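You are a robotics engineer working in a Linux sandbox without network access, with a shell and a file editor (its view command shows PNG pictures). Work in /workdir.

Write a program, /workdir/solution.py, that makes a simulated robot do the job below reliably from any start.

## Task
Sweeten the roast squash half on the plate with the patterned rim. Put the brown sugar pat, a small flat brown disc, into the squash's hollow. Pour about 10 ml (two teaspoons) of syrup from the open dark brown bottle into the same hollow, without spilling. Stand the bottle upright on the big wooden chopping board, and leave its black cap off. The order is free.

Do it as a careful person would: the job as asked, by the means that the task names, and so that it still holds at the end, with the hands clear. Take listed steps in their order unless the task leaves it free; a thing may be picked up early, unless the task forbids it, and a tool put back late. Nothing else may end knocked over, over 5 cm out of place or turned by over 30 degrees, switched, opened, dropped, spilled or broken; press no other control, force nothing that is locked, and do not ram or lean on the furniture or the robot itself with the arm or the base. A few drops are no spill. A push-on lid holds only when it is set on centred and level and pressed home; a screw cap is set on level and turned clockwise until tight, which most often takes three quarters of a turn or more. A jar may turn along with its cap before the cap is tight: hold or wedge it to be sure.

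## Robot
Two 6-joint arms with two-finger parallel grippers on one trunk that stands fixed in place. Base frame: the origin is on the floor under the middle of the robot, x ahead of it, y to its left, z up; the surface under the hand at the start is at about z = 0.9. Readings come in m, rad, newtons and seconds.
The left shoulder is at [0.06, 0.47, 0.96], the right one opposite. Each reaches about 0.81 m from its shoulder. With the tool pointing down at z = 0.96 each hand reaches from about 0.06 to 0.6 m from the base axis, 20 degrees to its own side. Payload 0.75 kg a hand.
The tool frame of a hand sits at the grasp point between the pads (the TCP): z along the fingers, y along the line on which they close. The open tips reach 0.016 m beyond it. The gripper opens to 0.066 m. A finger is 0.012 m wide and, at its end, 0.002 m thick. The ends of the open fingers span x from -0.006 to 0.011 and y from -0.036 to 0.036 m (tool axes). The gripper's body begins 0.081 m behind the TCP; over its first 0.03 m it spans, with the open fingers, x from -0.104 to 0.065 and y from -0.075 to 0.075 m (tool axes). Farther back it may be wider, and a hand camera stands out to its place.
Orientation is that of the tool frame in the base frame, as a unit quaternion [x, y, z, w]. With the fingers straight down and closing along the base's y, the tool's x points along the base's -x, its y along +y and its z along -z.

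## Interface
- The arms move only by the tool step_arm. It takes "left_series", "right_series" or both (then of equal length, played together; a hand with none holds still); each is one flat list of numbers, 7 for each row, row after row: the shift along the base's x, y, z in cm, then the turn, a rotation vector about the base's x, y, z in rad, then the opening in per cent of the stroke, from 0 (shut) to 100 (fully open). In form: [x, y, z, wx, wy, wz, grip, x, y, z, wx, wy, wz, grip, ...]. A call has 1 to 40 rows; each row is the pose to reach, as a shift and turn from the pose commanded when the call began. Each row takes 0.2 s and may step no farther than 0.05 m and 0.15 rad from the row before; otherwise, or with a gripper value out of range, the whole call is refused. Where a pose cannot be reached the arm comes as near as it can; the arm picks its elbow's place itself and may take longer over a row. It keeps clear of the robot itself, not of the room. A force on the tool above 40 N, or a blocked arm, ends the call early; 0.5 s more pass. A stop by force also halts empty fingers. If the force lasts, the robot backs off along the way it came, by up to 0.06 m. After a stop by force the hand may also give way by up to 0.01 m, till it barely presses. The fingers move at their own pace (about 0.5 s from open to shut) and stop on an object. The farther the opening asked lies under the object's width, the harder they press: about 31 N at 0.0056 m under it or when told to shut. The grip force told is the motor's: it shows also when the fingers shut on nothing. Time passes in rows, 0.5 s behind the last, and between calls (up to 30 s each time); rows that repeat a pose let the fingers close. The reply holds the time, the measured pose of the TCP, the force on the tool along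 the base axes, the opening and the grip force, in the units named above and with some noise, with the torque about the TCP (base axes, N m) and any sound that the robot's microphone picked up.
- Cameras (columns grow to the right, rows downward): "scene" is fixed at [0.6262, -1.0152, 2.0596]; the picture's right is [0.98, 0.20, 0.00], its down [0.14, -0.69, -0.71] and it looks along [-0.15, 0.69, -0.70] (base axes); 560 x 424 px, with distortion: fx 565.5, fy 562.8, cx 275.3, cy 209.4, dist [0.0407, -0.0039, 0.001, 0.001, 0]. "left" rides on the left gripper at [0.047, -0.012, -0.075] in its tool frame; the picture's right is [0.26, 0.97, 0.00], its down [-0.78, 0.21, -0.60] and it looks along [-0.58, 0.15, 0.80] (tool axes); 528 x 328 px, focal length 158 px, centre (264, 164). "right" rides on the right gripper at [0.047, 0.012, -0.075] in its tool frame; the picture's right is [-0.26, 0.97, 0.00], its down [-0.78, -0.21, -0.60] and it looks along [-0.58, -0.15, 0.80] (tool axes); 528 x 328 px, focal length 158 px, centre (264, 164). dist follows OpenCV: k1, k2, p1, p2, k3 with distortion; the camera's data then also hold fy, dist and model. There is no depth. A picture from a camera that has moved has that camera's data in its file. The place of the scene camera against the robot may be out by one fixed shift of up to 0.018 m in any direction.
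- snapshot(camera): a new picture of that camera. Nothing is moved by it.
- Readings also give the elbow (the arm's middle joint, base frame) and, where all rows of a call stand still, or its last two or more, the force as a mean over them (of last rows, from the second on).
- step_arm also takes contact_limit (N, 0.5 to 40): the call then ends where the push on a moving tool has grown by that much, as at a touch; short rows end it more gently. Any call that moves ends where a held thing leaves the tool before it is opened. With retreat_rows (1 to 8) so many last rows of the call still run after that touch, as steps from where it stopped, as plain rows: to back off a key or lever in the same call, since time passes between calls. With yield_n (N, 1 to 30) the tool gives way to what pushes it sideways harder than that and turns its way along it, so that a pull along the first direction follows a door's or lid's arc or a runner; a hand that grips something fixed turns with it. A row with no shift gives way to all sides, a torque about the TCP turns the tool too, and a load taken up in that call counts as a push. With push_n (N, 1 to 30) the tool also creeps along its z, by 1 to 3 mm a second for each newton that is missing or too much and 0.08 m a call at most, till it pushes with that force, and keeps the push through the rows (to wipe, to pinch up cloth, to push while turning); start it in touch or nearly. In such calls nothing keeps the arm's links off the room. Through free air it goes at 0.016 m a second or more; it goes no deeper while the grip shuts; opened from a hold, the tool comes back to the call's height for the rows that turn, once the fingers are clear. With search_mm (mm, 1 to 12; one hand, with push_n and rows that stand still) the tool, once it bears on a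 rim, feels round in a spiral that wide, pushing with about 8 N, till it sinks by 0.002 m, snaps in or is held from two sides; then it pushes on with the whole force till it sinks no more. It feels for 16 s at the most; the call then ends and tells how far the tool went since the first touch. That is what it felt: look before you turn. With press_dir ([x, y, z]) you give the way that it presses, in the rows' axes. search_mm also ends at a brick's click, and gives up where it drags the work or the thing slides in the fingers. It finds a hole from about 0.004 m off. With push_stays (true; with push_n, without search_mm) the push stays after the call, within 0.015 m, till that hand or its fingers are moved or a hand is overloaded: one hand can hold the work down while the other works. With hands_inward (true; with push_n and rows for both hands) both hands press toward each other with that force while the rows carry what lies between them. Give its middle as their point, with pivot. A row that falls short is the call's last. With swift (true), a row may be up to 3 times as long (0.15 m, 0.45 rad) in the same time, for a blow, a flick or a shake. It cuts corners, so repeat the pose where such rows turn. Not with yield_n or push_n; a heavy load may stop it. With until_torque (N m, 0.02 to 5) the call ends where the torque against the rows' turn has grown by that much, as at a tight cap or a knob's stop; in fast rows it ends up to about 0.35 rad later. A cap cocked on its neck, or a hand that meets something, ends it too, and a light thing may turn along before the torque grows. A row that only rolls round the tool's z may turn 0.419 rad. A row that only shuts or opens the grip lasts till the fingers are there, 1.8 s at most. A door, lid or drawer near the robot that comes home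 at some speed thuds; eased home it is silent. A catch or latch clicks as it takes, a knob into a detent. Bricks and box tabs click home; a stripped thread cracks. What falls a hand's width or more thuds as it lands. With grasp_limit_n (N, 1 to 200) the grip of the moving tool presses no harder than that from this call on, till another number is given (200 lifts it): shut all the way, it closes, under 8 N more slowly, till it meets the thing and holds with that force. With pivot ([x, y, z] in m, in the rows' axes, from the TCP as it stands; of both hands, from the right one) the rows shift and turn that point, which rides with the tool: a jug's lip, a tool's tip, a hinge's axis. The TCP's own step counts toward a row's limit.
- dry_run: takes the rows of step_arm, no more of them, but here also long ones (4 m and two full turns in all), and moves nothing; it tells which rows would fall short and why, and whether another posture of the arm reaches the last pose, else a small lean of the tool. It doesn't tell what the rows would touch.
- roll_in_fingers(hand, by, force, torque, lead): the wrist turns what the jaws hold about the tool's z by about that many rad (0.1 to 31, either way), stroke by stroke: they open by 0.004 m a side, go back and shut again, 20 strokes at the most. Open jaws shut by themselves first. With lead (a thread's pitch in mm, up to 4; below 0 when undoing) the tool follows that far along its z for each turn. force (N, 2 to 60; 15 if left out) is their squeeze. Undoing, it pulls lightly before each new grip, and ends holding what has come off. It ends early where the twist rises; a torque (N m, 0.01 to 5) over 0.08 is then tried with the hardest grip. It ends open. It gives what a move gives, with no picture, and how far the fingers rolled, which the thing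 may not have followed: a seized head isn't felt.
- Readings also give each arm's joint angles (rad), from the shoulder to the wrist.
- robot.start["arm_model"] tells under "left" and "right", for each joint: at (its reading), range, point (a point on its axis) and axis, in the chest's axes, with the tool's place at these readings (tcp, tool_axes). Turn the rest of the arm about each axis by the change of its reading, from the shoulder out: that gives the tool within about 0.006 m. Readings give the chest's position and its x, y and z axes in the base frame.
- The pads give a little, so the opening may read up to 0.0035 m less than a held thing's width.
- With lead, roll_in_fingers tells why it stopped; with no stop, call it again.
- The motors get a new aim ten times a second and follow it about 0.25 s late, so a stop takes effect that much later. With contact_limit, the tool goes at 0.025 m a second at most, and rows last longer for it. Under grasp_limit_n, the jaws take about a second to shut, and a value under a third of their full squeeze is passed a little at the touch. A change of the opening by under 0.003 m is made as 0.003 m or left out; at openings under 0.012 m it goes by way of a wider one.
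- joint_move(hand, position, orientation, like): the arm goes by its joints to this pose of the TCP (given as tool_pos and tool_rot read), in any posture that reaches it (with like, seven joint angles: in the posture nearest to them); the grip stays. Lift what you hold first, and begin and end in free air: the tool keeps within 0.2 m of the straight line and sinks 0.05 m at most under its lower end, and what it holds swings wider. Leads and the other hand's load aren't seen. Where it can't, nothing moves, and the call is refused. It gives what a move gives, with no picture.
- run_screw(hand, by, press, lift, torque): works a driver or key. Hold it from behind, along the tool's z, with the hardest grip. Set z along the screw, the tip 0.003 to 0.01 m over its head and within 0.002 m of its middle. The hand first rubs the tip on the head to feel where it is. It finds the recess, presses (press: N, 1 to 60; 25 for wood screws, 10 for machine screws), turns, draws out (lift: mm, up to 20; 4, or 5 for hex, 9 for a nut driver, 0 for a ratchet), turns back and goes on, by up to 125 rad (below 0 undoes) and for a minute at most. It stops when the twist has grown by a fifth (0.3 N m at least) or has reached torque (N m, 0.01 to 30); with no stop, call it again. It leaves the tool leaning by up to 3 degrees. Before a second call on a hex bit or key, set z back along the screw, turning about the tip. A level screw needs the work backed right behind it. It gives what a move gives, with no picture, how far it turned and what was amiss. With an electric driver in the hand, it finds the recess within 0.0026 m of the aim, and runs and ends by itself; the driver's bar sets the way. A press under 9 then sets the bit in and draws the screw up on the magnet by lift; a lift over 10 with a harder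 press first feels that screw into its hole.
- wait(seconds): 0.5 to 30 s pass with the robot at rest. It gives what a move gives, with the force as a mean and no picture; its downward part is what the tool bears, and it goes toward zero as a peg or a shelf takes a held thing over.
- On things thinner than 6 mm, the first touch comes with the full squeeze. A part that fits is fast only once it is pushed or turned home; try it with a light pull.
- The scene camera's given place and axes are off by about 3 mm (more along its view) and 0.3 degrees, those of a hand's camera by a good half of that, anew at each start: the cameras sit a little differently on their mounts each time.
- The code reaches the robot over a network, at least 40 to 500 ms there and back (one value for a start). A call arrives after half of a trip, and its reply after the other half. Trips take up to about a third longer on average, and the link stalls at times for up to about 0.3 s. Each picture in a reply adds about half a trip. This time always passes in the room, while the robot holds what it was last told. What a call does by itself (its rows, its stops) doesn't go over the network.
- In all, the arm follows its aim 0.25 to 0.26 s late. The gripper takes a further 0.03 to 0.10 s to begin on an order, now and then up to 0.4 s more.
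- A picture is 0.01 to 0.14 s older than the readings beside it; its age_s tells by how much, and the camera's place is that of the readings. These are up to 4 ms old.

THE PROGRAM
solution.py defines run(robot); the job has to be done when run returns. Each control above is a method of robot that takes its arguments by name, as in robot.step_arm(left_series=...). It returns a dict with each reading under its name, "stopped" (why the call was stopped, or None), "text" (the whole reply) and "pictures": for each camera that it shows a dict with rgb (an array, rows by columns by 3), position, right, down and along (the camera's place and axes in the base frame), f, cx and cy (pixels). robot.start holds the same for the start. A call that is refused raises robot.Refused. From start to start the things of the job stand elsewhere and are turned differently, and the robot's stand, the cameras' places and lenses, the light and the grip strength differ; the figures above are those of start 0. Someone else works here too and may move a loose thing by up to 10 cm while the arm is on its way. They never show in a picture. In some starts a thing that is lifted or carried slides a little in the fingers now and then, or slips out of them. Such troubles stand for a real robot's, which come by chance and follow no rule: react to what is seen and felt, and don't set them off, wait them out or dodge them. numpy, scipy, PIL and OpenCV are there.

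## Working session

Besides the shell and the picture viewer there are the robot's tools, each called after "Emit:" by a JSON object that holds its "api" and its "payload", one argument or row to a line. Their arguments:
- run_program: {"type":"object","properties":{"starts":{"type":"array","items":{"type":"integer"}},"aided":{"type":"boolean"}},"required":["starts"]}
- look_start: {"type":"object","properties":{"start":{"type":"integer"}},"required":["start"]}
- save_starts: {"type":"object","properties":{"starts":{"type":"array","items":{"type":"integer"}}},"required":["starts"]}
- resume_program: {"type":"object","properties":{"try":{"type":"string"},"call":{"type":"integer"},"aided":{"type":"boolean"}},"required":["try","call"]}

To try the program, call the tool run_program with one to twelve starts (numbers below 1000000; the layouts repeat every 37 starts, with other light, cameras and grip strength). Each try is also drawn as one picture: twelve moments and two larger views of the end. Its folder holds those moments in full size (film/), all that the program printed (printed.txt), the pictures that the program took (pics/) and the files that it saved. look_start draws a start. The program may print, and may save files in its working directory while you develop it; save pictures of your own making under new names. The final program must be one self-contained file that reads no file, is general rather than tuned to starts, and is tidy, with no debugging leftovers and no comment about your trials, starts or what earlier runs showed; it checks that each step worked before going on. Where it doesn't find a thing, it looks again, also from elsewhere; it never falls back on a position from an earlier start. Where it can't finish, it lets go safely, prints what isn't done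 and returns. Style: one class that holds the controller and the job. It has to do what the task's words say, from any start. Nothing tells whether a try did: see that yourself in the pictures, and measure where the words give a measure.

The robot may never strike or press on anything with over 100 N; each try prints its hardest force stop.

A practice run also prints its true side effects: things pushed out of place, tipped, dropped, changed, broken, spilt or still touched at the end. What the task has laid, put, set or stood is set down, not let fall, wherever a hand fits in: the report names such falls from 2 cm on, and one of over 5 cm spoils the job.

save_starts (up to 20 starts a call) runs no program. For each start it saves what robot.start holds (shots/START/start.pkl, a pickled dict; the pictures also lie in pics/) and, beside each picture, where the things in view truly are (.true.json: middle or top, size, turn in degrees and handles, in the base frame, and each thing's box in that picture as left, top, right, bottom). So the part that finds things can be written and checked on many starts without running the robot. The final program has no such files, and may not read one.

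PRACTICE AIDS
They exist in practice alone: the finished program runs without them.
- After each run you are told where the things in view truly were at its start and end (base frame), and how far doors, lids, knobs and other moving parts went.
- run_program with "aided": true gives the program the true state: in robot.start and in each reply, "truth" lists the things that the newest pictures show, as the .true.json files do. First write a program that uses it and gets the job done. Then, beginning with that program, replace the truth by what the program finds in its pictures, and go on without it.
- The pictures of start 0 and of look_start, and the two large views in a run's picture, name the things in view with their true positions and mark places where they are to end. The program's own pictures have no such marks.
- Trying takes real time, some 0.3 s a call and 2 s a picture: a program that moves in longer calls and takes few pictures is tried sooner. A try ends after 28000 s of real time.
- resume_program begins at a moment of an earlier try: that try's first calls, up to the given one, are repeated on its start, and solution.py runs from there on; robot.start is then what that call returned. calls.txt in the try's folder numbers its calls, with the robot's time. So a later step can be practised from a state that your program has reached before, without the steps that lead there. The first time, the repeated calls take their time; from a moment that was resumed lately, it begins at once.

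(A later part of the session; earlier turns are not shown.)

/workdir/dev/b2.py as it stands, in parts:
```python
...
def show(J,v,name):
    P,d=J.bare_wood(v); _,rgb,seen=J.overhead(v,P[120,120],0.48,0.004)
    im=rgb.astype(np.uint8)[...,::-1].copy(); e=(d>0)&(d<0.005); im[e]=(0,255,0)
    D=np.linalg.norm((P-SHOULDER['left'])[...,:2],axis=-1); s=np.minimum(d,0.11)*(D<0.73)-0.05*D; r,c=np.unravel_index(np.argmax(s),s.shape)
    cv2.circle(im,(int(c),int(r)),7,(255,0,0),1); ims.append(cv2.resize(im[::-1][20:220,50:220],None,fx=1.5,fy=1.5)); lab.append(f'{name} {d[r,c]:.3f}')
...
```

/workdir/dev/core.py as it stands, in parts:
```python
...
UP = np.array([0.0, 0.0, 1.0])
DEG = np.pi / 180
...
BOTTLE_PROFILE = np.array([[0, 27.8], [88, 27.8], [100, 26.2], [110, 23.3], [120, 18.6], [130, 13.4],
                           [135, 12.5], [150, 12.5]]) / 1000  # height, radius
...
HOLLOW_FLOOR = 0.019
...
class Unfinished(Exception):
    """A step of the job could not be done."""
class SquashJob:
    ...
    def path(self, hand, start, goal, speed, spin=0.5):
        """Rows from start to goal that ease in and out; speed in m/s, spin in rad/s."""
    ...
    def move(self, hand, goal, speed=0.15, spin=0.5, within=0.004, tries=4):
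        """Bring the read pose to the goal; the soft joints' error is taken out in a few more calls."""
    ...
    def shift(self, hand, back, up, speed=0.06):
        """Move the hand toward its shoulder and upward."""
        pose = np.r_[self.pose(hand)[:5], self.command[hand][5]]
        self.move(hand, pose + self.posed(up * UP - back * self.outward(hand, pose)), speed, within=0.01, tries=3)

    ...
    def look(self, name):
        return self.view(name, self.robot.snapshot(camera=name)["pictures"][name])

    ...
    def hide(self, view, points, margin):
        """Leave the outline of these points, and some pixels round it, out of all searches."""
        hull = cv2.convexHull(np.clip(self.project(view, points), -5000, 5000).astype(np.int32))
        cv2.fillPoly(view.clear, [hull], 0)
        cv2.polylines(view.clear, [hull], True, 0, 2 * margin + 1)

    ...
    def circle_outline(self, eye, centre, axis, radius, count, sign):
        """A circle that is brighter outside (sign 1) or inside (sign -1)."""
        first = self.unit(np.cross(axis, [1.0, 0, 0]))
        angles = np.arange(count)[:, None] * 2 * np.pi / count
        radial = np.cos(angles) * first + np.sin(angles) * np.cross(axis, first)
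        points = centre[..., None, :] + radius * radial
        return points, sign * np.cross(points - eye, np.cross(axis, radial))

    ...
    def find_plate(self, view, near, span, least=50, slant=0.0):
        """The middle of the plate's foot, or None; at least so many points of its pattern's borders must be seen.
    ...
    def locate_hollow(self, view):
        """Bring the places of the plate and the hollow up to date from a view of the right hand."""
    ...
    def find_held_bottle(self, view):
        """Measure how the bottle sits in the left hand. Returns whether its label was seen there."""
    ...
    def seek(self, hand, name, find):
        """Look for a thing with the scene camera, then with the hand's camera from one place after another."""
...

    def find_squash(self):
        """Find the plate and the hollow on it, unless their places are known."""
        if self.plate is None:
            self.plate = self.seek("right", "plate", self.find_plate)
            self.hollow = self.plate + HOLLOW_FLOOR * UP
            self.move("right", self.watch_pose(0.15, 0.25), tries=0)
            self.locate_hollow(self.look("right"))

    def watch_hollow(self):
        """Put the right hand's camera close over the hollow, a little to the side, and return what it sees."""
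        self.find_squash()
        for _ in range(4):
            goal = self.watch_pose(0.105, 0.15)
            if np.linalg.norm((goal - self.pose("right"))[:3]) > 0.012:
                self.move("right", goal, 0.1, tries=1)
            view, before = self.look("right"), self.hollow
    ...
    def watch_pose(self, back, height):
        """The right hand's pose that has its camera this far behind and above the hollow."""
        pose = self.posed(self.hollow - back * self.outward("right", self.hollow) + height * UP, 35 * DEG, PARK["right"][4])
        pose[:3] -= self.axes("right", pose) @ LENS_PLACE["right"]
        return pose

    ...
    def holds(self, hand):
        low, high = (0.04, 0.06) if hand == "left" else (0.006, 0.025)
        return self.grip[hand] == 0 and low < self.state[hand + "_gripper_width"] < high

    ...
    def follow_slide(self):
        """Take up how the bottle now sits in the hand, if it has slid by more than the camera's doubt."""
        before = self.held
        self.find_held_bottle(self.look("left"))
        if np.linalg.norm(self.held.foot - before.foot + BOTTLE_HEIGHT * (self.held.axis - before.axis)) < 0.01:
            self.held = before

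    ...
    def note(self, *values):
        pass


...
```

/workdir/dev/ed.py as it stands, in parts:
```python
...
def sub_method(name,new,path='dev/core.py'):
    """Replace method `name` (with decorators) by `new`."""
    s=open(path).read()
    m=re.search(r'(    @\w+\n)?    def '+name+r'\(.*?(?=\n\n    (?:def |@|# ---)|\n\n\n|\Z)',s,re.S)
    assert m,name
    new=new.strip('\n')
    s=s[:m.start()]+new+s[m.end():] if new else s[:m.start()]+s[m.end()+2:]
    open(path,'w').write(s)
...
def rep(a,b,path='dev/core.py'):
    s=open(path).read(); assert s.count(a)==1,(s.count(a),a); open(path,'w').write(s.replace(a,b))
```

```bash
cd /workdir; sed -n 720,1130p dev/core.py; cat dev/mk.py dev/ed.py dev/dbg.py
```

```text
        Where the squash overhangs it, the hand comes at a slant."""
        distances = (0.1, 0.05, 0.02)
        stage = 0
        for _ in range(12):
            overhung = np.linalg.norm((pat - self.hollow)[:2]) < 0.085
            pitch = (56 if overhung else 76) * DEG
            self.move("right", self.tip_pose(pat, TIP + distances[stage] * UP, pitch), within=0.002 if stage == 2 else 0.008)
            seen = self.find_pat(self.look("right"), pat, 0.13)
            if seen is not None:
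                seen[2] = COUNTER + np.interp(np.linalg.norm((seen - self.plate)[:2]), *PLATE_PROFILE.T)
            elif overhung and stage:
                seen = pat
            else:
                raise Unfinished("the sugar pat was lost from sight")
            moved, pat = np.linalg.norm(seen - pat), seen
            self.note("pat", stage, pat, moved)
            stage = 0 if moved > 0.03 else stage + (moved < 0.005 or stage < 2)
            if stage == len(distances):
                break
            self.grip["right"] = 100 * (0.042 if stage == 2 else STROKE) / STROKE
        else:
            raise Unfinished("the hand did not come to rest over the sugar pat")
        goal = self.tip_pose(pat + (0.005 if overhung else 0.0015) * self.outward("right", pat), TIP, pitch)
        if not self.touch_down("right", goal):
            raise Unfinished("the fingertips did not get down beside the sugar pat")
        self.straddle_pat(pat)
        self.origin["right"] = goal
        self.set_grip("right", 0, grasp_limit_n=4)
        self.note("shut", self.state["right_gripper_width"], self.state["right_grasp_force"])
        if not self.holds("right"):
            raise Unfinished("the fingers missed the sugar pat")
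        self.shift("right", 0.04 * overhung, 0.04)

    def straddle_pat(self, pat):
        """Lift the fingertips just clear of the ground that they touch, and bring the pat's widest part between them.

        Pinched higher up or off its middle, it would squirt out of the grip."""
        height = self.pose("right")[2] + 0.0008
        self.nudge("right", self.posed(0.0003 * (self.state["right_force"][2] + 7) * UP))
        for slack in np.linspace(0.0015, 0.0035, 10):
            view = self.look("right")
            seen = self.find_pat(view, np.r_[pat[:2], (view.tcp + view.tool @ TIP)[2] - 0.002], 0.02)
            miss = np.zeros(3) if seen is None else (seen - view.tcp - view.tool @ PAD) * [1, 1, 0]
            along, across, _ = miss @ view.tool
            rise = height - self.pose("right")[2]
            self.note("straddle", along, across, rise, self.state["right_force"])
            aside = abs(along) > slack or abs(across) > 2 * slack
            uneven = rise < -slack / 2 or (rise > 0.0005 and self.state["right_force"][2] > 0)
            if not aside and not uneven:
                break
            self.nudge("right", self.posed(0.8 * miss * aside + (rise + 0.0005 * np.sign(rise)) * uneven * UP))

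    def lay_pat(self):
        """Carry the pat low to the squash's near side, centre it over the hollow by the camera and set it down."""
        out = self.outward("right", self.hollow)
        near = np.linalg.norm((self.pose("right")[:3] - self.hollow)[:2]) < 0.085
        self.move("right", self.tip_pose(self.hollow - 0.09 * out + (0.044 if near else 0.03) * UP), 0.1, tries=0)
        pat = self.find_held_pat(self.look("right"))
        self.move("right", self.tip_pose(self.hollow - 0.075 * out + 0.044 * UP), 0.1, within=0.006, tries=2)
        for _ in range(5):
            if not self.holds("right"):
                raise Unfinished("the sugar pat slipped out of the fingers")
            self.move("right", self.tip_pose(self.hollow + 0.048 * UP, pat), 0.06, within=0.003)
            view, before = self.look("right"), self.hollow
            self.hide(view, self.circle_outline(view.eye, view.tcp + view.tool @ pat, UP, 1.1 * PAT_RADIUS, 12, 1)[0], 2)
            if not self.locate_hollow(view) and self.find_plate(view, self.plate, 0.02) is None:
                self.plate = None
                raise Unfinished("the squash was lost from sight")
            self.note("lay", self.hollow, self.hollow - before)
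            if np.linalg.norm(self.hollow - before) < 0.008:
                break
        self.move("right", self.tip_pose(self.hollow + 0.012 * UP, pat), 0.03, within=0.0015, tries=3)
        self.look("right")
        self.set_grip("right", self.state["right_gripper_width"] + 0.008)
        self.shift("right", 0, 0.06, 0.04)
        self.set_grip("right", STROKE)

    def shows_pat(self, view):
        """Whether the pat's matt top stands out of the dark glaze in the hollow."""
        points, rgb, seen = self.overhead(view, self.hollow + 0.008 * UP, 0.02, 0.001)
        distance = np.linalg.norm((points - self.hollow)[..., :2], axis=-1)
        green = rgb[..., 1] + 5
        spot = cv2.erode(self.blur(green, 1), np.ones((6, 6)))[seen & (distance < 0.014)]
        self.note("patspot", spot.max() / np.percentile(green[distance < 0.02], 25))
        return spot.size > 0 and spot.max() > 1.3 * np.percentile(green[distance < 0.02], 25)

    def add_pat(self):
        if not self.holds("right"):
            if "right" in self.origin and self.shows_pat(self.watch_hollow()):
                return
            self.park("right")
            pat = self.seek("right", "sugar pat", self.find_pat)
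            self.find_squash()
            self.take_pat(pat)
        self.find_squash()
        self.lay_pat()
        if not self.shows_pat(self.watch_hollow()):
            raise Unfinished("the sugar pat does not show in the hollow")

    # ------------------------------------------------------------------ the bottle

    def upright_pose(self, point, axis):
        """The left hand's pose at this point for which an axis (tool frame) truly stands upright."""
        pose = self.posed(point, np.arctan2(-axis[2], -axis[0]))
        for _ in range(5):
            error = np.cross(self.true_axes("left", pose) @ axis, UP)
            out = self.outward("left", pose)
            pose[3] += error @ np.cross(UP, out)
            pose[4] += error @ out / np.cos(pose[3])
        return pose

    def standing_pose(self, foot):
        """The left hand's pose that holds the bottle upright with its foot at this point."""
        pose = self.upright_pose(foot, self.held.axis)
        return self.upright_pose(foot - self.true_axes("left", pose) @ self.held.foot, self.held.axis)

    def facing_pose(self, foot, back, rise, pitch):
        """The left hand's pose this far behind and above its grasp of the standing bottle; the pitch in degrees."""
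        point = foot - back * self.outward("left", foot) + (GRASP_HEIGHT + rise) * UP
        return self.upright_pose(point, np.array([-np.cos(pitch * DEG), 0, -np.sin(pitch * DEG)]))

    def take_bottle(self):
        """Close in on the bottle step by step, looking anew before each, and shut the fingers on its label."""
        foot = self.seek("left", "bottle", self.find_bottle)
        stages = ((0.14, 0.12, 50), (0.08, 0.025, 30), (0.04, 0, 28), (0.014, 0, 28), (-0.004, 0, 28))  # back, up, pitch
        stage = 0
        for _ in range(16):
            back, rise, pitch = stages[stage]
            back = min(back, np.linalg.norm((foot - SHOULDER["left"])[:2]) - 0.2)
            self.move("left", self.facing_pose(foot, back, rise, pitch), 0.12 if stage < 2 else 0.04,
                      within=0.002 if stage else 0.01)
            view = self.look("left")
            foot = self.find_bottle(view, foot, 0.12 if stage < 3 else 0.02)
            if foot is None:
                raise Unfinished("the bottle was lost from sight")
            miss = view.tcp + back * self.outward("left", foot) - foot - (GRASP_HEIGHT + rise) * UP
            aside = abs(miss @ view.tool[:, 1])
            self.note("bottle", stage, foot, miss, aside, self.lean["left"] / DEG)
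            if np.linalg.norm(miss) > 0.035 and stage:
                stage = 0
            elif aside < (0.03, 0.012, 0.004, 0.004, 0.004)[stage]:
                stage += 1
            if stage == len(stages):
                break
        else:
            raise Unfinished("the hand did not come to rest at the bottle")
        self.held = SimpleNamespace(foot=view.tool.T @ (foot - view.tcp) * [1, 0, 1], axis=view.tool.T @ UP)
        self.origin["left"] = foot
        self.set_grip("left", 0)
        if not self.holds("left"):
            raise Unfinished("the fingers missed the bottle")
        self.shift("left", 0, 0.05)
        self.check_bottle()

    def check_bottle(self):
        """See that the bottle is still in the hand, and how. Returns the view, with the bottle left out."""
        view = self.look("left")
        if not self.holds("left") or not self.find_held_bottle(view):
            raise Unfinished("the bottle slipped in the fingers")
        foot, axis = view.tcp + view.tool @ self.held.foot, view.tool @ self.held.axis
        self.hide(view, np.concatenate([self.circle_outline(view.eye, foot + height * axis, axis, radius, 16, 1)[0]
                                        for height, radius in BOTTLE_PROFILE]), 6)
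        return view

    def stand_bottle(self, place):
        """Carry the bottle there upright, near the shoulder first and then straight outward; set it down and back off."""
        for toward in (self.pose("left"), place):
            foot = SHOULDER["left"] * [1, 1, 0] + 0.38 * self.outward("left", toward) + CARRY_HEIGHT * UP
            self.move("left", self.standing_pose(foot), 0.12, within=0.012, tries=1)
        self.check_bottle()
        self.move("left", self.standing_pose(np.r_[place[:2], CARRY_HEIGHT]), 0.1, within=0.006)
        self.check_bottle()
        if not self.touch_down("left", self.standing_pose(place)):
            raise Unfinished("the bottle did not come to stand")
        self.nudge("left", self.posed(0.008 * UP))
        self.set_grip("left", STROKE)
        self.shift("left", 0.055, 0.025, 0.04)
        self.move("left", self.facing_pose(place, 0.12, 0.08, 45), 0.1, tries=0)
        foot = self.find_bottle(self.look("left"), place, 0.05)
        self.note("stands", foot, place)
        self.park("left")
        if foot is None and self.find_bottle(self.look("scene"), place, 0.08) is None:
            print("Not done: the bottle is not seen to stand where it was put.")

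    def put_bottle_away(self):
        self.fetch_bottle()
        self.park("right")
        board = self.map_board(self.survey)
        spot = self.board_spot(board, np.minimum(board.bare, self.map_board(self.look("scene")).bare + 0.02))
        if spot is None:
            spot = self.board_spot(board, board.bare)
        if spot is None:
            raise Unfinished("no free place was found on the board")
        self.stand_bottle(spot)

    def survey_board(self):
        """View the board from near the left shoulder, where whatever is in the hand's way also hides the wood."""
        for aside in (0, -0.12, 0.12):
            self.move("left", PARK["left"] + self.posed([0, aside, 0]), tries=0)
            self.survey = self.look("left")
            board = self.map_board(self.survey)
            if self.board_spot(board, board.bare) is not None:
                break

    def fetch_bottle(self):
        """Unless the bottle is in the hand: survey the board while the camera's view is free, then take the bottle."""
        if not self.holds("left"):
            self.survey_board()
            self.take_bottle()
            self.tip_view(self.survey)

    # ------------------------------------------------------------------ pouring

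    @staticmethod
    def lip(foot, axis):
        """Where the stream leaves a tilted bottle: under the mouth, a little back along the neck."""
        down = axis * axis[2] - UP
        return foot + (BOTTLE_HEIGHT - 0.005) * axis + NECK * down / max(np.linalg.norm(down), 0.1)

    def pour_pose(self, target, tilt, pitch=POUR_PITCH):
        """The left hand's pose with the bottle's lip over the target.

        For pouring the hand is all but level, so the bottle keeps its tilt even if it swivels between the pads. It is
        turned aside, which shortens the reach and keeps the wrist bent."""
        pose = self.posed(target + POUR_HEIGHT * UP, pitch, tilt, POUR_SIDE)
        for _ in range(8):
            pose[3] = self.steepest("left", pose[:3], pitch)
            axes = self.true_axes("left", pose)
            axis = axes @ self.held.axis
            pose[:2] = (target - self.lip(axes @ self.held.foot, axis))[:2]
            pose[4] += 1.2 * (tilt - np.arccos(axis[2]))
        return pose

    def aim(self):
        """The hollow's place in the left arm's own readings, from what its camera sees of the plate past the bottle."""
        target, sightings = self.hollow, 0
        self.raise_bottle()
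        for back, tilt, pitch in ((0.07, 42, 16), (0.05, 54, 4), (0.09, 44, 20), (0.07, 58, 4)):
            point = target - back * self.outward("left", target) + 0.01 * UP
            self.move("left", self.pour_pose(point, tilt * DEG, pitch * DEG), 0.1, tries=1)
            slant = 0 if sightings else 12 * DEG
            plate = self.find_plate(self.check_bottle(), target + self.plate - self.hollow, 0.04, 22, slant)
            if plate is not None:
                target, sightings = plate + self.hollow - self.plate, sightings + 1
                self.note("aim", target - self.hollow, self.lean["left"] / DEG)
            if sightings == 2:
                break
        if not sightings:
            raise Unfinished("the bottle could not be aimed at the hollow")
        return target

    def follow_slide(self):
        """Take up how the bottle now sits in the hand, if it has slid by more than the camera's doubt."""
        before = self.held
        self.find_held_bottle(self.look("left"))
        if np.linalg.norm(self.held.foot - before.foot + BOTTLE_HEIGHT * (self.held.axis - before.axis)) < 0.01:
            self.held = before

    def pour(self, target, dry):
        """Tip the bottle in short dips, each a little deeper, and measure the pool between them.

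        Tilted slowly, syrup may dam up at the lip and then gush; a dip lets out a spoon's tip at a time. With nothing
        poured the pool would measure dry."""
        tilt = FIRST_TILT
        rest = self.pour_pose(target, tilt + DIP[0])
        self.move("left", rest, 0.05, 0.25, within=0.003)
        trim = self.command["left"] - rest
        while self.dose < LEAST_DOSE:
            if tilt > LAST_TILT:
                raise Unfinished("no more syrup comes out of the bottle")
            poses = [self.pour_pose(target, tilt + back) for back in DIP]
            if np.linalg.norm((poses[0] - rest)[:3]) > 0.015:
                self.move("left", poses[0], 0.05, 0.25, within=0.003)
            stopped = self.play("left", [pose + trim for pose in poses])
            if stopped:
                self.nudge("left", self.posed(np.zeros(3), roll=DIP[0]), 3)
            rest = poses[-1]
            trim[:3] = np.clip(trim[:3] + 0.5 * self.miss("left", rest)[:3], -0.04, 0.04)
            gain = self.pool_volume(self.look("right")) - dry - self.dose
            self.dose += gain
            self.note("pour", tilt / DEG, self.dose)
            if stopped or not self.holds("left"):
                raise Unfinished(stopped or "the bottle slipped out of the fingers")
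            wanted = min(DOSE - 0.5 - self.dose, 2)
            tilt += DEG * np.clip((wanted - 0.67 * max(gain, 0)) / 1.2, -2, 2)
            self.follow_slide()
        self.dose = self.pool_volume(self.look("right")) - dry
        self.note("poured", self.dose)

    def raise_bottle(self):
        """Hold the bottle upright, high and near the shoulder; there the wrist is bent downward and free to turn aside."""
        foot = SHOULDER["left"] + 0.45 * self.outward("left", self.pose("left")) + 0.1 * UP
        self.move("left", self.standing_pose(foot), 0.1, tries=0)

    def right_bottle(self):
        """Turn the bottle upright on the spot, so that a last drop would still fall into the hollow, and draw it in.

        The shoulder can hardly lift the stretched arm with this load; swinging the hand aside first eases it."""
        roll = self.command["left"][4]
        if roll > 30 * DEG:
            self.nudge("left", self.posed(np.zeros(3), roll=20 * DEG - roll), 12)
            self.swivel("left", 50 * DEG)
            self.shift("left", 0.1, 0.03, 0.04)
        self.raise_bottle()

    def add_syrup(self):
        if self.dose > LEAST_DOSE - 0.5:
            return
        self.fetch_bottle()
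        dry = self.pool_volume(self.watch_hollow()) - self.dose
        self.pour(self.aim(), dry)
        self.park("right")
        self.right_bottle()
        if abs(self.dose - DOSE) > 3:
            print(f"Not done: the hollow got about {self.dose:.0f} ml of syrup instead of {DOSE:.0f} ml.")

    # ------------------------------------------------------------------ the job

    def park(self, hand):
        """Take a hand back, up and out of the way."""
        if np.linalg.norm((self.pose(hand) - PARK[hand])[:3]) > 0.03:
            if self.pose(hand)[2] < 1.04:
                self.shift(hand, 0.04 if hand == "right" else 0.1, 0.04, 0.1)
            pose = self.pose(hand)
            self.shift(hand, max(np.linalg.norm(pose[:2] - SHOULDER[hand][:2]) - 0.33, 0), max(1.13 - pose[2], 0), 0.15)
            self.move(hand, PARK[hand], 0.2, 0.6, tries=0)

    def recover(self):
        """After a mishap: the bottle upright if it is held, empty hands open and out of the way."""
        for hand in ("right", "left"):
            if not self.holds(hand):
                self.set_grip(hand, STROKE if hand == "left" else max(self.state["right_gripper_width"], 0.03))
                self.park(hand)
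                self.set_grip(hand, STROKE)
            elif hand == "left":
                self.right_bottle()
            else:
                self.shift(hand, 0, max(COUNTER + 0.09 - self.pose(hand)[2], 0))

    def put_pat_back(self):
        if self.holds("right"):
            self.move("right", self.origin["right"] + self.posed(0.045 * UP), 0.1)
            self.move("right", self.origin["right"] + self.posed(0.004 * UP), 0.04)
            self.set_grip("right", 0.042)
            self.recover()

    def finish(self):
        if self.holds("left"):
            self.stand_bottle(self.origin["left"])
        for hand in SHOULDER:
            self.park(hand)

    def get_ready(self):
        for hand in SHOULDER:
            self.calibrate_lens(self.view(hand, self.robot.start["pictures"][hand]))
            self.swing(hand, PARK[hand])

    def attempt(self, step, failure, tries):
        """Do a step, anew after each mishap; say so if it stays undone."""
        troubles = (Unfinished, self.robot.Refused)
        for _ in range(tries):
            try:
                return step()
            except troubles as trouble:
                reason = trouble
                self.note("TROUBLE", step.__name__, [str(trouble)])
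                with suppress(*troubles):
                    self.recover()
        print(f"Not done: {failure} ({reason}).")

    def do(self):
        self.attempt(self.get_ready, "the hands did not reach their starting places", 2)
        self.attempt(self.add_pat, "the sugar pat is not in the hollow", 5)
        self.attempt(self.put_pat_back, "the sugar pat is still in the hand", 2)
        self.attempt(self.add_syrup, "the syrup is not poured", 4)
        self.attempt(self.put_bottle_away, "the bottle does not stand on the board", 3)
        self.attempt(self.finish, "the hands are not clear", 2)

    def note(self, *values):
        pass


def run(robot):
    SquashJob(robot).do()
import sys,pickle
src=open('dev/core.py').read().split('\ndef run(robot)')[0]+open('dev/dbg.py').read()
if len(sys.argv)>2:
    l=pickle.load(open(f'runs/{sys.argv[2]}/log.pkl','rb'))[int(sys.argv[3])]; src+=f"\nMEM={l['mem']!r}\n"; print('call',l.get('call'),l['tag'])
src+=open(f'dev/{sys.argv[1]}.py').read(); compile(src,'s','exec'); open('solution.py','w').write(src)
import re
def sub_method(name,new,path='dev/core.py'):
    """Replace method `name` (with decorators) by `new`."""
    s=open(path).read()
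    m=re.search(r'(    @\w+\n)?    def '+name+r'\(.*?(?=\n\n    (?:def |@|# ---)|\n\n\n|\Z)',s,re.S)
    assert m,name
    new=new.strip('\n')
    s=s[:m.start()]+new+s[m.end():] if new else s[:m.start()]+s[m.end()+2:]
    open(path,'w').write(s)
def add_after(name,new,path='dev/core.py'):
    s=open(path).read()
    m=re.search(r'(    @\w+\n)?    def '+name+r'\(.*?(?=\n\n    (?:def |@|# ---)|\n\n\n|\Z)',s,re.S)
    assert m,name
    open(path,'w').write(s[:m.end()]+'\n\n'+new.strip('\n')+s[m.end():])
def rep(a,b,path='dev/core.py'):
    s=open(path).read(); assert s.count(a)==1,(s.count(a),a); open(path,'w').write(s.replace(a,b))


import pickle, sys
np.set_printoptions(suppress=True, precision=4, linewidth=220)
class Counted:
    def __init__(s, robot): s._r=robot; s.calls=0; s.f=open('moves.txt','w'); s.start=robot.start; s.Refused=robot.Refused; s.t=0; s.truth=None
    def __getattr__(s, n):
        f=getattr(s._r,n)
        def g(**k):
            s.calls+=1; r=f(**k); s.t=r.get('t',s.t); s.truth=r.get('truth')
            if n!='snapshot':
                h='left' if 'left_series' in k or k.get('hand')=='left' else 'right'
                print(s.calls,round(s.t,1),n,h[0],sys._getframe(2).f_code.co_name,len(k.get(h+'_series',[]))//7,np.round(r[h+'_tool_pos'],3),r[h+'_force'],np.round(np.delete(r[h+'_joint angles'],2),2),r[h+'_gripper_width'],'' if 'contact_limit' in k else r['stopped'] or '',file=s.f,flush=True)
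            return r
        return g
class Debug(SquashJob):
    MUTE=('spot',)
    def __init__(s, robot):
        s.log=[]; s.tag=''; s.notes=open('notes.txt','w')
        super().__init__(Counted(robot))
    def note(s,*v):
        if v[0] in s.MUTE: return
        print(f"[{s.robot.t:.1f} c{s.robot.calls} p{len(s.log)-1}]",*[round(float(x),4) if isinstance(x,(float,np.floating)) else x[:30] if isinstance(x,str) else x for x in v],file=s.notes,flush=True)
    def truth(s,n):
        for t in s.robot.truth or s.state.get('truth') or []:
            if t['name']==n: return t
    def view(s,name,picture):
        f=sys._getframe(2 if sys._getframe(1).f_code.co_name=='look' else 1).f_code.co_name
        s.log.append(dict(tag=f"{len(s.log)}{s.tag or f}",cam=name,pic=picture,call=s.robot.calls,t=s.robot.t,last={k:v for k,v in s.state.items() if k not in('pictures','text','arm_model')},truth=s.robot.truth or s.state.get('truth'),
            mem=pickle.dumps({k:v for k,v in vars(s).items() if k not in('robot','state','log','notes') and not hasattr(v,'rgb') and not callable(v)})))
        return super().view(name,picture)
    def recall(s):
        vars(s).update(pickle.loads(MEM)); s.tag=''
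    def save(s): pickle.dump(s.log,open('log.pkl','wb'))
```

```bash
cd /workdir; cat > dev/e35.py <<'EOF'
import sys; sys.path.insert(0,'dev')
from ed import *
sub_method('follow_slide','')
sub_method('check_bottle','''
    def check_bottle(self):
        """See that the bottle is still in the hand, and how.

        Returns the view with the bottle left out, or None if its label does not show."""
        view = self.look("left")
        if not self.holds("left"):
            raise Unfinished("the bottle slipped out of the fingers")
        if not self.find_held_bottle(view):
            return None
        foot, axis = view.tcp + view.tool @ self.held.foot, view.tool @ self.held.axis
        self.hide(view, np.concatenate([self.circle_outline(view.eye, foot + height * axis, axis, radius, 16, 1)[0]
                                        for height, radius in BOTTLE_PROFILE]), 6)
        return view
''')
rep('''            slant = 0 if sightings else 12 * DEG
            plate = self.find_plate(self.check_bottle(), target + self.plate - self.hollow, 0.04, 22, slant)
''','''            view, slant = self.check_bottle(), 0 if sightings else 12 * DEG
            plate = None if view is None else self.find_plate(view, target + self.plate - self.hollow, 0.04, 22, slant)
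''')
rep('''            if stopped or not self.holds("left"):
                raise Unfinished(stopped or "the bottle slipped out of the fingers")
''','''            if stopped:
                raise Unfinished(stopped)
''')
rep('''            self.follow_slide()
''','''            self.check_bottle()
''')
rep('self.shift("left", 0.055, 0.025, 0.04)','self.shift("left", 0.08, 0.036, 0.04)')
sub_method('find_squash','''
    def find_squash(self):
        """Find the plate and the hollow on it, unless their places are known."""
        if self.plate is None:
            self.plate = self.seek("right", "plate", self.find_plate)
            self.hollow = self.plate + HOLLOW_FLOOR * UP
            self.move("right", self.watch_pose(0.15, 0.25), tries=0)
            self.follow_squash(self.look("right"))

    def follow_squash(self, view):
        """Bring the squash's place up to date; the plate alone will do, as a held pat may hide the hollow."""
        if not self.locate_hollow(view) and self.find_plate(view, self.plate, 0.02) is None:
            self.plate = None
            raise Unfinished("the squash was lost from sight")
''')
rep('''            if not self.locate_hollow(view) and self.find_plate(view, self.plate, 0.02) is None:
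                self.plate = None
                raise Unfinished("the squash was lost from sight")
            self.note("lay"''','''            self.follow_squash(view)
            self.note("lay"''')
EOF
python3 dev/e35.py && python3 dev/mk.py full && cat dev/full.py dev/pert.py dev/rp.py dev/last.py; diff dev/core_v6.py dev/core.py | wc -l
```

```text
def run(robot):
    e=Debug(robot)
    try: e.do()
    finally: e.save()

class Pert(Debug):
    """Sightings are offset till a given look, as if the thing had stood there and was then moved."""
    def __init__(s, robot):
        super().__init__(robot)
        s.rng=np.random.default_rng(int(abs(robot.start['left_tool_pos'][0])*1e4))
        s.left={'pat':s.rng.integers(1,4),'bottle':s.rng.integers(1,3),'plate':1}
        s.off={}
        s.note('PERT',[str(s.left)])
    def shifted(s,what,view,near,span,f):
        if s.left[what]<=0: return f(view,near,span)
        true=f(view,near-s.off.get(what,0),span)
        if true is None: return None
        if what not in s.off:
            hand='left' if what=='bottle' else 'right'
            out=s.outward(hand,true); a=s.rng.uniform(100,260)*DEG if what!='plate' else s.rng.uniform(0,6.28)
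            if what=='pat': a=s.rng.uniform(170,290)*DEG
            s.off[what]=0.1*(np.cos(a)*out+np.sin(a)*np.cross(UP,out))
            s.note('PERT',what,s.off[what])
        s.left[what]-=1
        return true+s.off[what]
    def find_pat(s,view,near,span): return s.shifted('pat',view,near,span,super().find_pat)
    def find_bottle(s,view,near,span): return s.shifted('bottle',view,near,span,super().find_bottle)
    def find_plate(s,view,near,span,*a):
        if a: return super().find_plate(view,near,span,*a)
        return s.shifted('plate',view,near,span,super().find_plate)
def run(robot):
    e=Pert(robot)
    try: e.do()
    finally: e.save()
"""Short report of debug runs: rp.py RUN [v]"""
from off import *
import glob,re
def lipof(t):
    h=np.radians(t['yaw']); return h
for d in sorted(glob.glob(f'runs/{sys.argv[1]}_start*'),key=lambda d:int(d.split('start')[1])):
    N=open(d+'/notes.txt').read().splitlines(); print('==',d,open(d+'/printed.txt').read().strip()[:600])
    g=lambda k:[l.split('] ',1)[1][len(k)+1:] for l in N if l.split('] ',1)[1].startswith(k+' ')]
    P=[tuple(map(float,x.split())) for x in g('pour')]
    print('  pour',' '.join(f'{a:.1f}:{b:.1f}' for a,b in P if b>0.45),'| noise',np.round([min([b for a,b in P] or [0])],2),'=>',g('poured'))
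    print('  shut',g('shut'),'patspot',g('patspot'),'spot',g('boardspot')[-1:],'stands',g('stands'))
    for l in N:
        if 'TROUBLE' in l: print('  ',l)
    L=pickle.load(open(d+'/log.pkl','rb')); J=SquashJob.__new__(SquashJob)
    ps=[l for l in L if l['tag'].endswith('pour') and tr(l,'maple syrup bottle')]
    if ps:
        l=ps[-1]; t=tr(l,'maple syrup bottle'); restore(J,l); p=J.pose('left'); a=J.true_axes('left',p)@J.held.axis
        lip=np.array(t['centre'])+0.075*a; h=[x for x in l['truth'] if x['name'].startswith('squash')][0]; h=h.get('top') or h.get('centre') or h
        print('  lip-hollow',np.round((lip-np.array(h))*1000),'tilt',t['tilt'],round(np.degrees(np.arccos(a[2])),1),'lean',np.round(J.lean['left']/DEG,1),'aim',[re.sub(r'\s+',' ',x.split(']')[0]) for x in g('aim')])
    D=g('down'); print('  down',len(D),re.sub(r'\s+',' ',D[-1]) if D else '')
    P=[(l['tag'],np.round((np.array(t['centre'])-h[0]['top'])*1000).astype(int).tolist(),t.get('tilt')) for l in L for t,h in [(tr(l,'brown sugar pat'),[x for x in l['truth'] or [] if x['name']=='squash'])] if t and h and ('lay_pat' in l['tag'] or 'watch_h' in l['tag'])]
    print('  pat',[p[1:] for p in P[1:6]],'held',g('heldpat'),'straddle',len(g('straddle')))
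    M=open(d+'/moves.txt').read().splitlines(); F=[(np.linalg.norm(eval(re.search(r'\[[-\d., ]+,[-\d., ]+\]',m).group(0))),m.split()[0]+m.split()[3]) for m in M]
    print('  maxforce',[(int(f),c) for f,c in sorted(F)[-2:]],'stops',[m.split()[0]+' '+m.split('stopped')[1][:70] for m in M if 'stopped' in m and 'touch' not in m and 'contact' not in m and not m.rstrip().endswith('hand):')][:4])
"""last right-camera pour picture + final scene crop for runs: last.py RUN..."""
from off import *
import glob
ims=[];lab=[]
for r in sys.argv[1:]:
  for d in sorted(glob.glob(f'runs/{r}_start*') if '_' not in r else [f'runs/{r}'],key=lambda d:int(d.split('start')[1])):
    L=pickle.load(open(d+'/log.pkl','rb')); ps=[l for l in L if l['tag'].endswith('pour')]
    if not ps: continue
    im=np.asarray(ps[-1]['pic']['rgb'],np.uint8)[...,::-1]
    ims.append((255*(im/255)**.8).astype(np.uint8)); lab.append(d[5:])
mont(ims,3,'dev/m0.png',labels=lab)
161
```

Emit:
{"api": "run_program", "payload": {
  "starts": [76,77,74,75,41,80,81,82],
  "aided": true
}}

```text
start 76: the program ran to its end; ended at 214 s after 158 calls; force stops 0; side effects: none; picture: runs/055_start76/film.png
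truly, at the start (base frame, m): brown sugar pat middle [0.28, -0.336, 0.905], turned 69.0 degrees; squash top [0.41, -0.05, 0.919], turned -90.0 degrees; maple syrup bottle middle [0.484, 0.22, 0.975], turned -1.0 degrees; roast squash half middle [0.406, -0.057, 0.927], turned -90.0 degrees; butcher block board middle [0.774, 0.483, 0.919], turned -90.0 degrees; patterned plate middle [0.41, -0.05, 0.913], turned -90.0 degrees; syrup bottle cap middle [0.45, 0.3, 0.909], turned -90.0 degrees; steel vanilla cup middle [0.615, 0.232, 0.953], turned -90.0 degrees; cinnamon stick middle [0.603, 0.387, 0.942], turned -148.0 degrees; mug middle [0.66, -0.11, 0.947], turned 110.0 degrees
truly, at the end (base frame, m): squash top [0.41, -0.05, 0.919], turned -90.0 degrees; maple syrup bottle middle [0.704, 0.517, 1.013], turned 34.0 degrees; roast squash half middle [0.406, -0.057, 0.927], turned -90.0 degrees; butcher block board middle [0.774, 0.483, 0.919], turned -90.0 degrees; syrup bottle cap middle [0.45, 0.3, 0.909], turned -90.0 degrees; spice grater middle [0.576, 0.575, 0.947], turned -93.0 degrees; cinnamon stick middle [0.603, 0.387, 0.942], turned -148.0 degrees; top baking cabinet drawer middle [0.477, -0.42, 0.779], slid to 0.0 (shut 0.0, open 0.475); patterned plate middle [0.41, -0.05, 0.913], turned -90.0 degrees; steel vanilla cup middle [0.615, 0.232, 0.953], turned -90.0 degrees
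truly, parts that move: top baking cabinet drawer slides from 0 (shut) to 475 (open) mm: 0 at the start, 0 to 0 on the way, 0 at the end; dial turns from 0 (shut) to 355 (open) degrees: 0 at the start, 0 to 0 on the way, 0 at the end; kitchen scale tare button slides from 0 (shut) to 2 (open) mm: -0 at the start, -0 to -0 on the way, -0 at the end; mill crank turns from 0 (shut) to 360 (open) degrees: 0 at the start, 0 to 0 on the way, 0 at the end; pepper mill plunger slides from 0 (shut) to 16 (open) mm: -0 at the start, -0 to -0 on the way, -0 at the end; mill hatch turns from 0 (shut) to 40 (open) degrees: 0 at the start, 0 to 0 on the way, 0 at the end

start 77: the program ran to its end; ended at 266 s after 171 calls; force stops 0; side effects: none; picture: runs/055_start77/film.png
truly, at the start (base frame, m): brown sugar pat middle [0.259, -0.376, 0.905], turned -138.0 degrees; squash top [0.41, -0.15, 0.919], turned -90.0 degrees; maple syrup bottle middle [0.378, 0.108, 0.975], turned 90.0 degrees; roast squash half middle [0.406, -0.157, 0.927], turned -90.0 degrees; butcher block board middle [0.782, 0.398, 0.919], turned 85.0 degrees; patterned plate middle [0.41, -0.15, 0.913], turned -90.0 degrees; syrup bottle cap middle [0.45, 0.2, 0.909], turned -90.0 degrees; sign card middle [0.595, 0.271, 0.938], turned 84.0 degrees; pepper mill plunger middle [0.587, 0.428, 1.13], slid to -0.0 (shut 0.0, open 0.016)
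truly, at the end (base frame, m): squash top [0.408, -0.15, 0.919], turned -90.0 degrees; maple syrup bottle middle [0.686, 0.251, 1.013], turned 134.0 degrees; roast squash half middle [0.404, -0.157, 0.927], turned -90.0 degrees; butcher block board middle [0.782, 0.398, 0.919], turned 85.0 degrees; pepper mill plunger middle [0.587, 0.428, 1.13], slid to -0.0 (shut 0.0, open 0.016); pepper mill barrel middle [0.587, 0.428, 1.064], turned 85.0 degrees; mill crank middle [0.628, 0.394, 1.061], turned to 0.0 degrees (shut 0.0, open 360.0); steel pepper mill middle [0.587, 0.428, 0.982], turned 85.0 degrees; patterned plate middle [0.41, -0.15, 0.913], turned -90.0 degrees; mill hatch middle [0.65, 0.399, 1.016], turned to 0.0 degrees (shut 0.0, open 40.0); chrome crank mill middle [0.647, 0.423, 0.995], turned 7.0 degrees; syrup bottle cap middle [0.45, 0.2, 0.909], turned -90.0 degrees; sign card middle [0.595, 0.271, 0.938], turned 84.0 degrees; top baking cabinet drawer middle [0.477, -0.52, 0.779], slid to 0.0 (shut 0.0, open 0.475); cinnamon stick middle [0.613, 0.674, 0.942], turned 79.0 degrees; cinnamon stick middle [0.631, 0.67, 0.942], turned 84.0 degrees
truly, parts that move: pepper mill plunger slides from 0 (shut) to 16 (open) mm: -0 at the start, -0 to -0 on the way, -0 at the end; mill crank turns from 0 (shut) to 360 (open) degrees: 0 at the start, 0 to 0 on the way, 0 at the end; mill hatch turns from 0 (shut) to 40 (open) degrees: 0 at the start, 0 to 0 on the way, 0 at the end; top baking cabinet drawer slides from 0 (shut) to 475 (open) mm: 0 at the start, 0 to 0 on the way, 0 at the end; second baking cabinet drawer slides from 0 (shut) to 475 (open) mm: 0 at the start, 0 to 0 on the way, 0 at the end; dial turns from 0 (shut) to 355 (open) degrees: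 0 at the start, 0 to 0 on the way, 0 at the end

start 74: the program ran to its end; ended at 220 s after 169 calls; force stops 0; side effects: none; picture: runs/055_start74/film.png
truly, at the start (base frame, m): brown sugar pat middle [0.281, -0.401, 0.905], turned -172.0 degrees; squash top [0.41, -0.1, 0.919], turned -90.0 degrees; maple syrup bottle middle [0.435, 0.129, 0.975], turned -25.0 degrees; roast squash half middle [0.406, -0.107, 0.927], turned -90.0 degrees; butcher block board middle [0.774, 0.433, 0.919], turned -90.0 degrees; patterned plate middle [0.41, -0.1, 0.913], turned -90.0 degrees; syrup bottle cap middle [0.45, 0.25, 0.909], turned -90.0 degrees; steel vanilla cup middle [0.615, 0.182, 0.953], turned -90.0 degrees; mug middle [0.66, -0.16, 0.947], turned 110.0 degrees
truly, at the end (base frame, m): squash top [0.41, -0.1, 0.919], turned -90.0 degrees; maple syrup bottle middle [0.713, 0.48, 1.013], turned 23.0 degrees; roast squash half middle [0.406, -0.107, 0.927], turned -90.0 degrees; butcher block board middle [0.774, 0.433, 0.919], turned -90.0 degrees; spice grater middle [0.576, 0.525, 0.947], turned -93.0 degrees; syrup bottle cap middle [0.45, 0.25, 0.909], turned -90.0 degrees; cinnamon stick middle [0.603, 0.337, 0.942], turned -148.0 degrees; patterned plate middle [0.41, -0.1, 0.913], turned -90.0 degrees
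truly, parts that move: top baking cabinet drawer slides from 0 (shut) to 475 (open) mm: 0 at the start, 0 to 0 on the way, 0 at the end; second baking cabinet drawer slides from 0 (shut) to 475 (open) mm: 0 at the start, 0 to 0 on the way, 0 at the end; dial turns from 0 (shut) to 355 (open) degrees: 0 at the start, 0 to 0 on the way, 0 at the end; mill crank turns from 0 (shut) to 360 (open) degrees: 0 at the start, 0 to 0 on the way, 0 at the end; pepper mill plunger slides from 0 (shut) to 16 (open) mm: -0 at the start, -0 to -0 on the way, -0 at the end; mill hatch turns from 0 (shut) to 40 (open) degrees: 0 at the start, 0 to 0 on the way, 0 at the end

start 75: the program ran to its end; ended at 244 s after 174 calls; force stops 0; side effects: none; picture: runs/055_start75/film.png
truly, at the start (base frame, m): brown sugar pat middle [0.285, -0.331, 0.905], turned -13.0 degrees; squash top [0.41, -0.1, 0.919], turned -90.0 degrees; maple syrup bottle middle [0.35, 0.217, 0.975], turned 178.0 degrees; roast squash half middle [0.406, -0.107, 0.927], turned -90.0 degrees; butcher block board middle [0.774, 0.433, 0.919], turned -90.0 degrees; patterned plate middle [0.41, -0.1, 0.913], turned -90.0 degrees; syrup bottle cap middle [0.45, 0.25, 0.909], turned -90.0 degrees; steel vanilla cup middle [0.615, 0.182, 0.953], turned -90.0 degrees; mug middle [0.66, -0.16, 0.947], turned 110.0 degrees
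truly, at the end (base frame, m): squash top [0.409, -0.1, 0.919], turned -90.0 degrees; maple syrup bottle middle [0.704, 0.458, 1.013], turned -142.0 degrees; roast squash half middle [0.406, -0.108, 0.927], turned -90.0 degrees; butcher block board middle [0.774, 0.433, 0.919], turned -90.0 degrees; spice grater middle [0.577, 0.525, 0.947], turned -93.0 degrees; syrup bottle cap middle [0.45, 0.25, 0.909], turned -90.0 degrees; cinnamon stick middle [0.603, 0.337, 0.942], turned -148.0 degrees; patterned plate middle [0.41, -0.1, 0.913], turned -90.0 degrees; top baking cabinet drawer middle [0.477, -0.47, 0.779], slid to 0.0 (shut 0.0, open 0.475)
truly, parts that move: top baking cabinet drawer slides from 0 (shut) to 475 (open) mm: 0 at the start, 0 to 0 on the way, 0 at the end; second baking cabinet drawer slides from 0 (shut) to 475 (open) mm: 0 at the start, 0 to 0 on the way, 0 at the end; dial turns from 0 (shut) to 355 (open) degrees: 0 at the start, 0 to 0 on the way, 0 at the end; kitchen scale tare button slides from 0 (shut) to 2 (open) mm: -0 at the start, -0 to -0 on the way, -0 at the end; mill crank turns from 0 (shut) to 360 (open) degrees: 0 at the start, 0 to 0 on the way, 0 at the end; pepper mill plunger slides from 0 (shut) to 16 (open) mm: -0 at the start, -0 to -0 on the way, -0 at the end

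start 41: the program ran to its end; ended at 233 s after 172 calls; force stops 0; side effects: none; picture: runs/055_start41/film.png
truly, at the start (base frame, m): brown sugar pat middle [0.359, -0.332, 0.905], turned 38.0 degrees; squash top [0.41, -0.15, 0.919], turned -90.0 degrees; maple syrup bottle middle [0.44, 0.113, 0.975], turned -136.0 degrees; roast squash half middle [0.406, -0.157, 0.927], turned -90.0 degrees; butcher block board middle [0.774, 0.383, 0.919], turned -90.0 degrees; patterned plate middle [0.41, -0.15, 0.913], turned -90.0 degrees; syrup bottle cap middle [0.45, 0.2, 0.909], turned -90.0 degrees; steel vanilla cup middle [0.615, 0.132, 0.953], turned -90.0 degrees; cinnamon stick middle [0.603, 0.287, 0.942], turned -148.0 degrees
truly, at the end (base frame, m): squash top [0.409, -0.149, 0.919], turned -90.0 degrees; maple syrup bottle middle [0.709, 0.419, 1.013], turned -95.0 degrees; roast squash half middle [0.405, -0.157, 0.927], turned -90.0 degrees; butcher block board middle [0.774, 0.383, 0.919], turned -90.0 degrees; spice grater middle [0.576, 0.475, 0.947], turned -93.0 degrees; patterned plate middle [0.41, -0.15, 0.913], turned -90.0 degrees; cinnamon stick middle [0.603, 0.287, 0.942], turned -148.0 degrees; syrup bottle cap middle [0.45, 0.2, 0.909], turned -90.0 degrees
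truly, parts that move: top baking cabinet drawer slides from 0 (shut) to 475 (open) mm: 0 at the start, 0 to 0 on the way, 0 at the end; second baking cabinet drawer slides from 0 (shut) to 475 (open) mm: 0 at the start, 0 to 0 on the way, 0 at the end; dial turns from 0 (shut) to 355 (open) degrees: 0 at the start, 0 to 0 on the way, 0 at the end; mill crank turns from 0 (shut) to 360 (open) degrees: 0 at the start, 0 to 0 on the way, 0 at the end; pepper mill plunger slides from 0 (shut) to 16 (open) mm: -0 at the start, -0 to -0 on the way, -0 at the end

start 80: the program ran to its end; ended at 199 s after 157 calls; force stops 0; side effects: none; picture: runs/055_start80/film.png
truly, at the start (base frame, m): brown sugar pat middle [0.357, -0.395, 0.905], turned 6.0 degrees; squash top [0.41, -0.1, 0.919], turned -90.0 degrees; maple syrup bottle middle [0.473, 0.173, 0.975], turned -138.0 degrees; roast squash half middle [0.406, -0.107, 0.927], turned -90.0 degrees; butcher block board middle [0.77, 0.447, 0.919], turned 93.0 degrees; patterned plate middle [0.41, -0.1, 0.913], turned -90.0 degrees; syrup bottle cap middle [0.45, 0.25, 0.909], turned -90.0 degrees; sign card middle [0.601, 0.297, 0.938], turned 92.0 degrees; mug middle [0.66, -0.16, 0.947], turned 110.0 degrees
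truly, at the end (base frame, m): squash top [0.41, -0.1, 0.919], turned -90.0 degrees; maple syrup bottle middle [0.61, 0.579, 1.013], turned -87.0 degrees; roast squash half middle [0.406, -0.107, 0.927], turned -90.0 degrees; butcher block board middle [0.77, 0.447, 0.919], turned 93.0 degrees; pepper mill plunger middle [0.572, 0.451, 1.13], slid to -0.0 (shut 0.0, open 0.016); pepper mill barrel middle [0.572, 0.451, 1.064], turned 93.0 degrees; mill crank middle [0.618, 0.423, 1.061], turned to 0.0 degrees (shut 0.0, open 360.0); steel pepper mill middle [0.572, 0.451, 0.982], turned 93.0 degrees; mill hatch middle [0.639, 0.431, 1.016], turned to 0.0 degrees (shut 0.0, open 40.0); chrome crank mill middle [0.632, 0.455, 0.995], turned 15.0 degrees; syrup bottle cap middle [0.45, 0.25, 0.909], turned -90.0 degrees; sign card middle [0.601, 0.297, 0.938], turned 92.0 degrees; patterned plate middle [0.41, -0.1, 0.913], turned -90.0 degrees; cinnamon stick middle [0.567, 0.699, 0.942], turned 87.0 degrees; cinnamon stick middle [0.586, 0.697, 0.942], turned 92.0 degrees; cinnamon stick middle [0.605, 0.695, 0.942], turned 97.0 degrees
truly, parts that move: pepper mill plunger slides from 0 (shut) to 16 (open) mm: -0 at the start, -0 to -0 on the way, -0 at the end; mill crank turns from 0 (shut) to 360 (open) degrees: 0 at the start, 0 to 0 on the way, 0 at the end; mill hatch turns from 0 (shut) to 40 (open) degrees: 0 at the start, 0 to 0 on the way, 0 at the end; top baking cabinet drawer slides from 0 (shut) to 475 (open) mm: 0 at the start, 0 to 0 on the way, 0 at the end; dial turns from 0 (shut) to 355 (open) degrees: 0 at the start, 0 to 0 on the way, 0 at the end; kitchen scale tare button slides from 0 (shut) to 2 (open) mm: -0 at the start, -0 to -0 on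 the way, -0 at the end

start 81: the program ran to its end; ended at 223 s after 162 calls; force stops 0; side effects: none; picture: runs/055_start81/film.png
truly, at the start (base frame, m): brown sugar pat middle [0.402, -0.37, 0.905], turned 97.0 degrees; squash top [0.41, -0.05, 0.919], turned -90.0 degrees; maple syrup bottle middle [0.444, 0.171, 0.975], turned -58.0 degrees; roast squash half middle [0.406, -0.057, 0.927], turned -90.0 degrees; butcher block board middle [0.774, 0.483, 0.919], turned -90.0 degrees; patterned plate middle [0.41, -0.05, 0.913], turned -90.0 degrees; syrup bottle cap middle [0.45, 0.3, 0.909], turned -90.0 degrees; steel vanilla cup middle [0.615, 0.232, 0.953], turned -90.0 degrees; mug middle [0.66, -0.11, 0.947], turned 110.0 degrees
truly, at the end (base frame, m): squash top [0.41, -0.05, 0.919], turned -91.0 degrees; maple syrup bottle middle [0.726, 0.65, 1.013], turned -1.0 degrees; roast squash half middle [0.406, -0.058, 0.927], turned -91.0 degrees; butcher block board middle [0.774, 0.483, 0.919], turned -90.0 degrees; syrup bottle cap middle [0.45, 0.3, 0.909], turned -90.0 degrees; spice grater middle [0.576, 0.575, 0.947], turned -93.0 degrees; cinnamon stick middle [0.603, 0.387, 0.942], turned -148.0 degrees; steel vanilla cup middle [0.615, 0.232, 0.953], turned -90.0 degrees; patterned plate middle [0.41, -0.05, 0.913], turned -90.0 degrees
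truly, parts that move: top baking cabinet drawer slides from 0 (shut) to 475 (open) mm: 0 at the start, 0 to 0 on the way, 0 at the end; toaster oven door turns from 0 (shut) to 88 (open) degrees: -0 at the start, -0 to -0 on the way, -0 at the end; third baking cabinet drawer slides from 0 (shut) to 475 (open) mm: 0 at the start, 0 to 0 on the way, 0 at the end; dial turns from 0 (shut) to 355 (open) degrees: 0 at the start, 0 to 0 on the way, 0 at the end; mill hatch turns from 0 (shut) to 40 (open) degrees: 0 at the start, 0 to 0 on the way, 0 at the end; mill crank turns from 0 (shut) to 360 (open) degrees: 0 at the start, 0 to 0 on the way, 0 at the end; pepper mill plunger slides from 0 (shut) to 16 (open) mm: -0 at the start, -0 to -0 on the way, -0 at the end

start 82: the program ran to its end; ended at 281 s after 176 calls; force stops 0; side effects: none; picture: runs/055_start82/film.png
truly, at the start (base frame, m): brown sugar pat middle [0.256, -0.288, 0.905], turned -93.0 degrees; squash top [0.41, -0.05, 0.919], turned -90.0 degrees; maple syrup bottle middle [0.348, 0.204, 0.975], turned -71.0 degrees; roast squash half middle [0.406, -0.057, 0.927], turned -90.0 degrees; butcher block board middle [0.774, 0.483, 0.919], turned -90.0 degrees; syrup bottle cap middle [0.45, 0.3, 0.909], turned -90.0 degrees; patterned plate middle [0.41, -0.05, 0.913], turned -90.0 degrees; steel vanilla cup middle [0.615, 0.232, 0.953], turned -90.0 degrees; cinnamon stick middle [0.603, 0.387, 0.942], turned -148.0 degrees; top baking cabinet drawer middle [0.477, -0.42, 0.779], slid to 0.0 (shut 0.0, open 0.475)
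truly, at the end (base frame, m): squash top [0.41, -0.05, 0.919], turned -90.0 degrees; maple syrup bottle middle [0.691, 0.496, 1.013], turned -28.0 degrees; roast squash half middle [0.406, -0.057, 0.927], turned -90.0 degrees; butcher block board middle [0.774, 0.483, 0.919], turned -90.0 degrees; syrup bottle cap middle [0.45, 0.3, 0.909], turned -90.0 degrees; spice grater middle [0.577, 0.575, 0.947], turned -93.0 degrees; cinnamon stick middle [0.603, 0.387, 0.942], turned -148.0 degrees; steel vanilla cup middle [0.615, 0.232, 0.953], turned -90.0 degrees; patterned plate middle [0.41, -0.05, 0.913], turned -90.0 degrees
truly, parts that move: top baking cabinet drawer slides from 0 (shut) to 475 (open) mm: 0 at the start, 0 to 0 on the way, 0 at the end; dial turns from 0 (shut) to 355 (open) degrees: 0 at the start, 0 to 0 on the way, 0 at the end; mill crank turns from 0 (shut) to 360 (open) degrees: 0 at the start, 0 to 0 on the way, 0 at the end; pepper mill plunger slides from 0 (shut) to 16 (open) mm: -0 at the start, -0 to -0 on the way, -0 at the end
```

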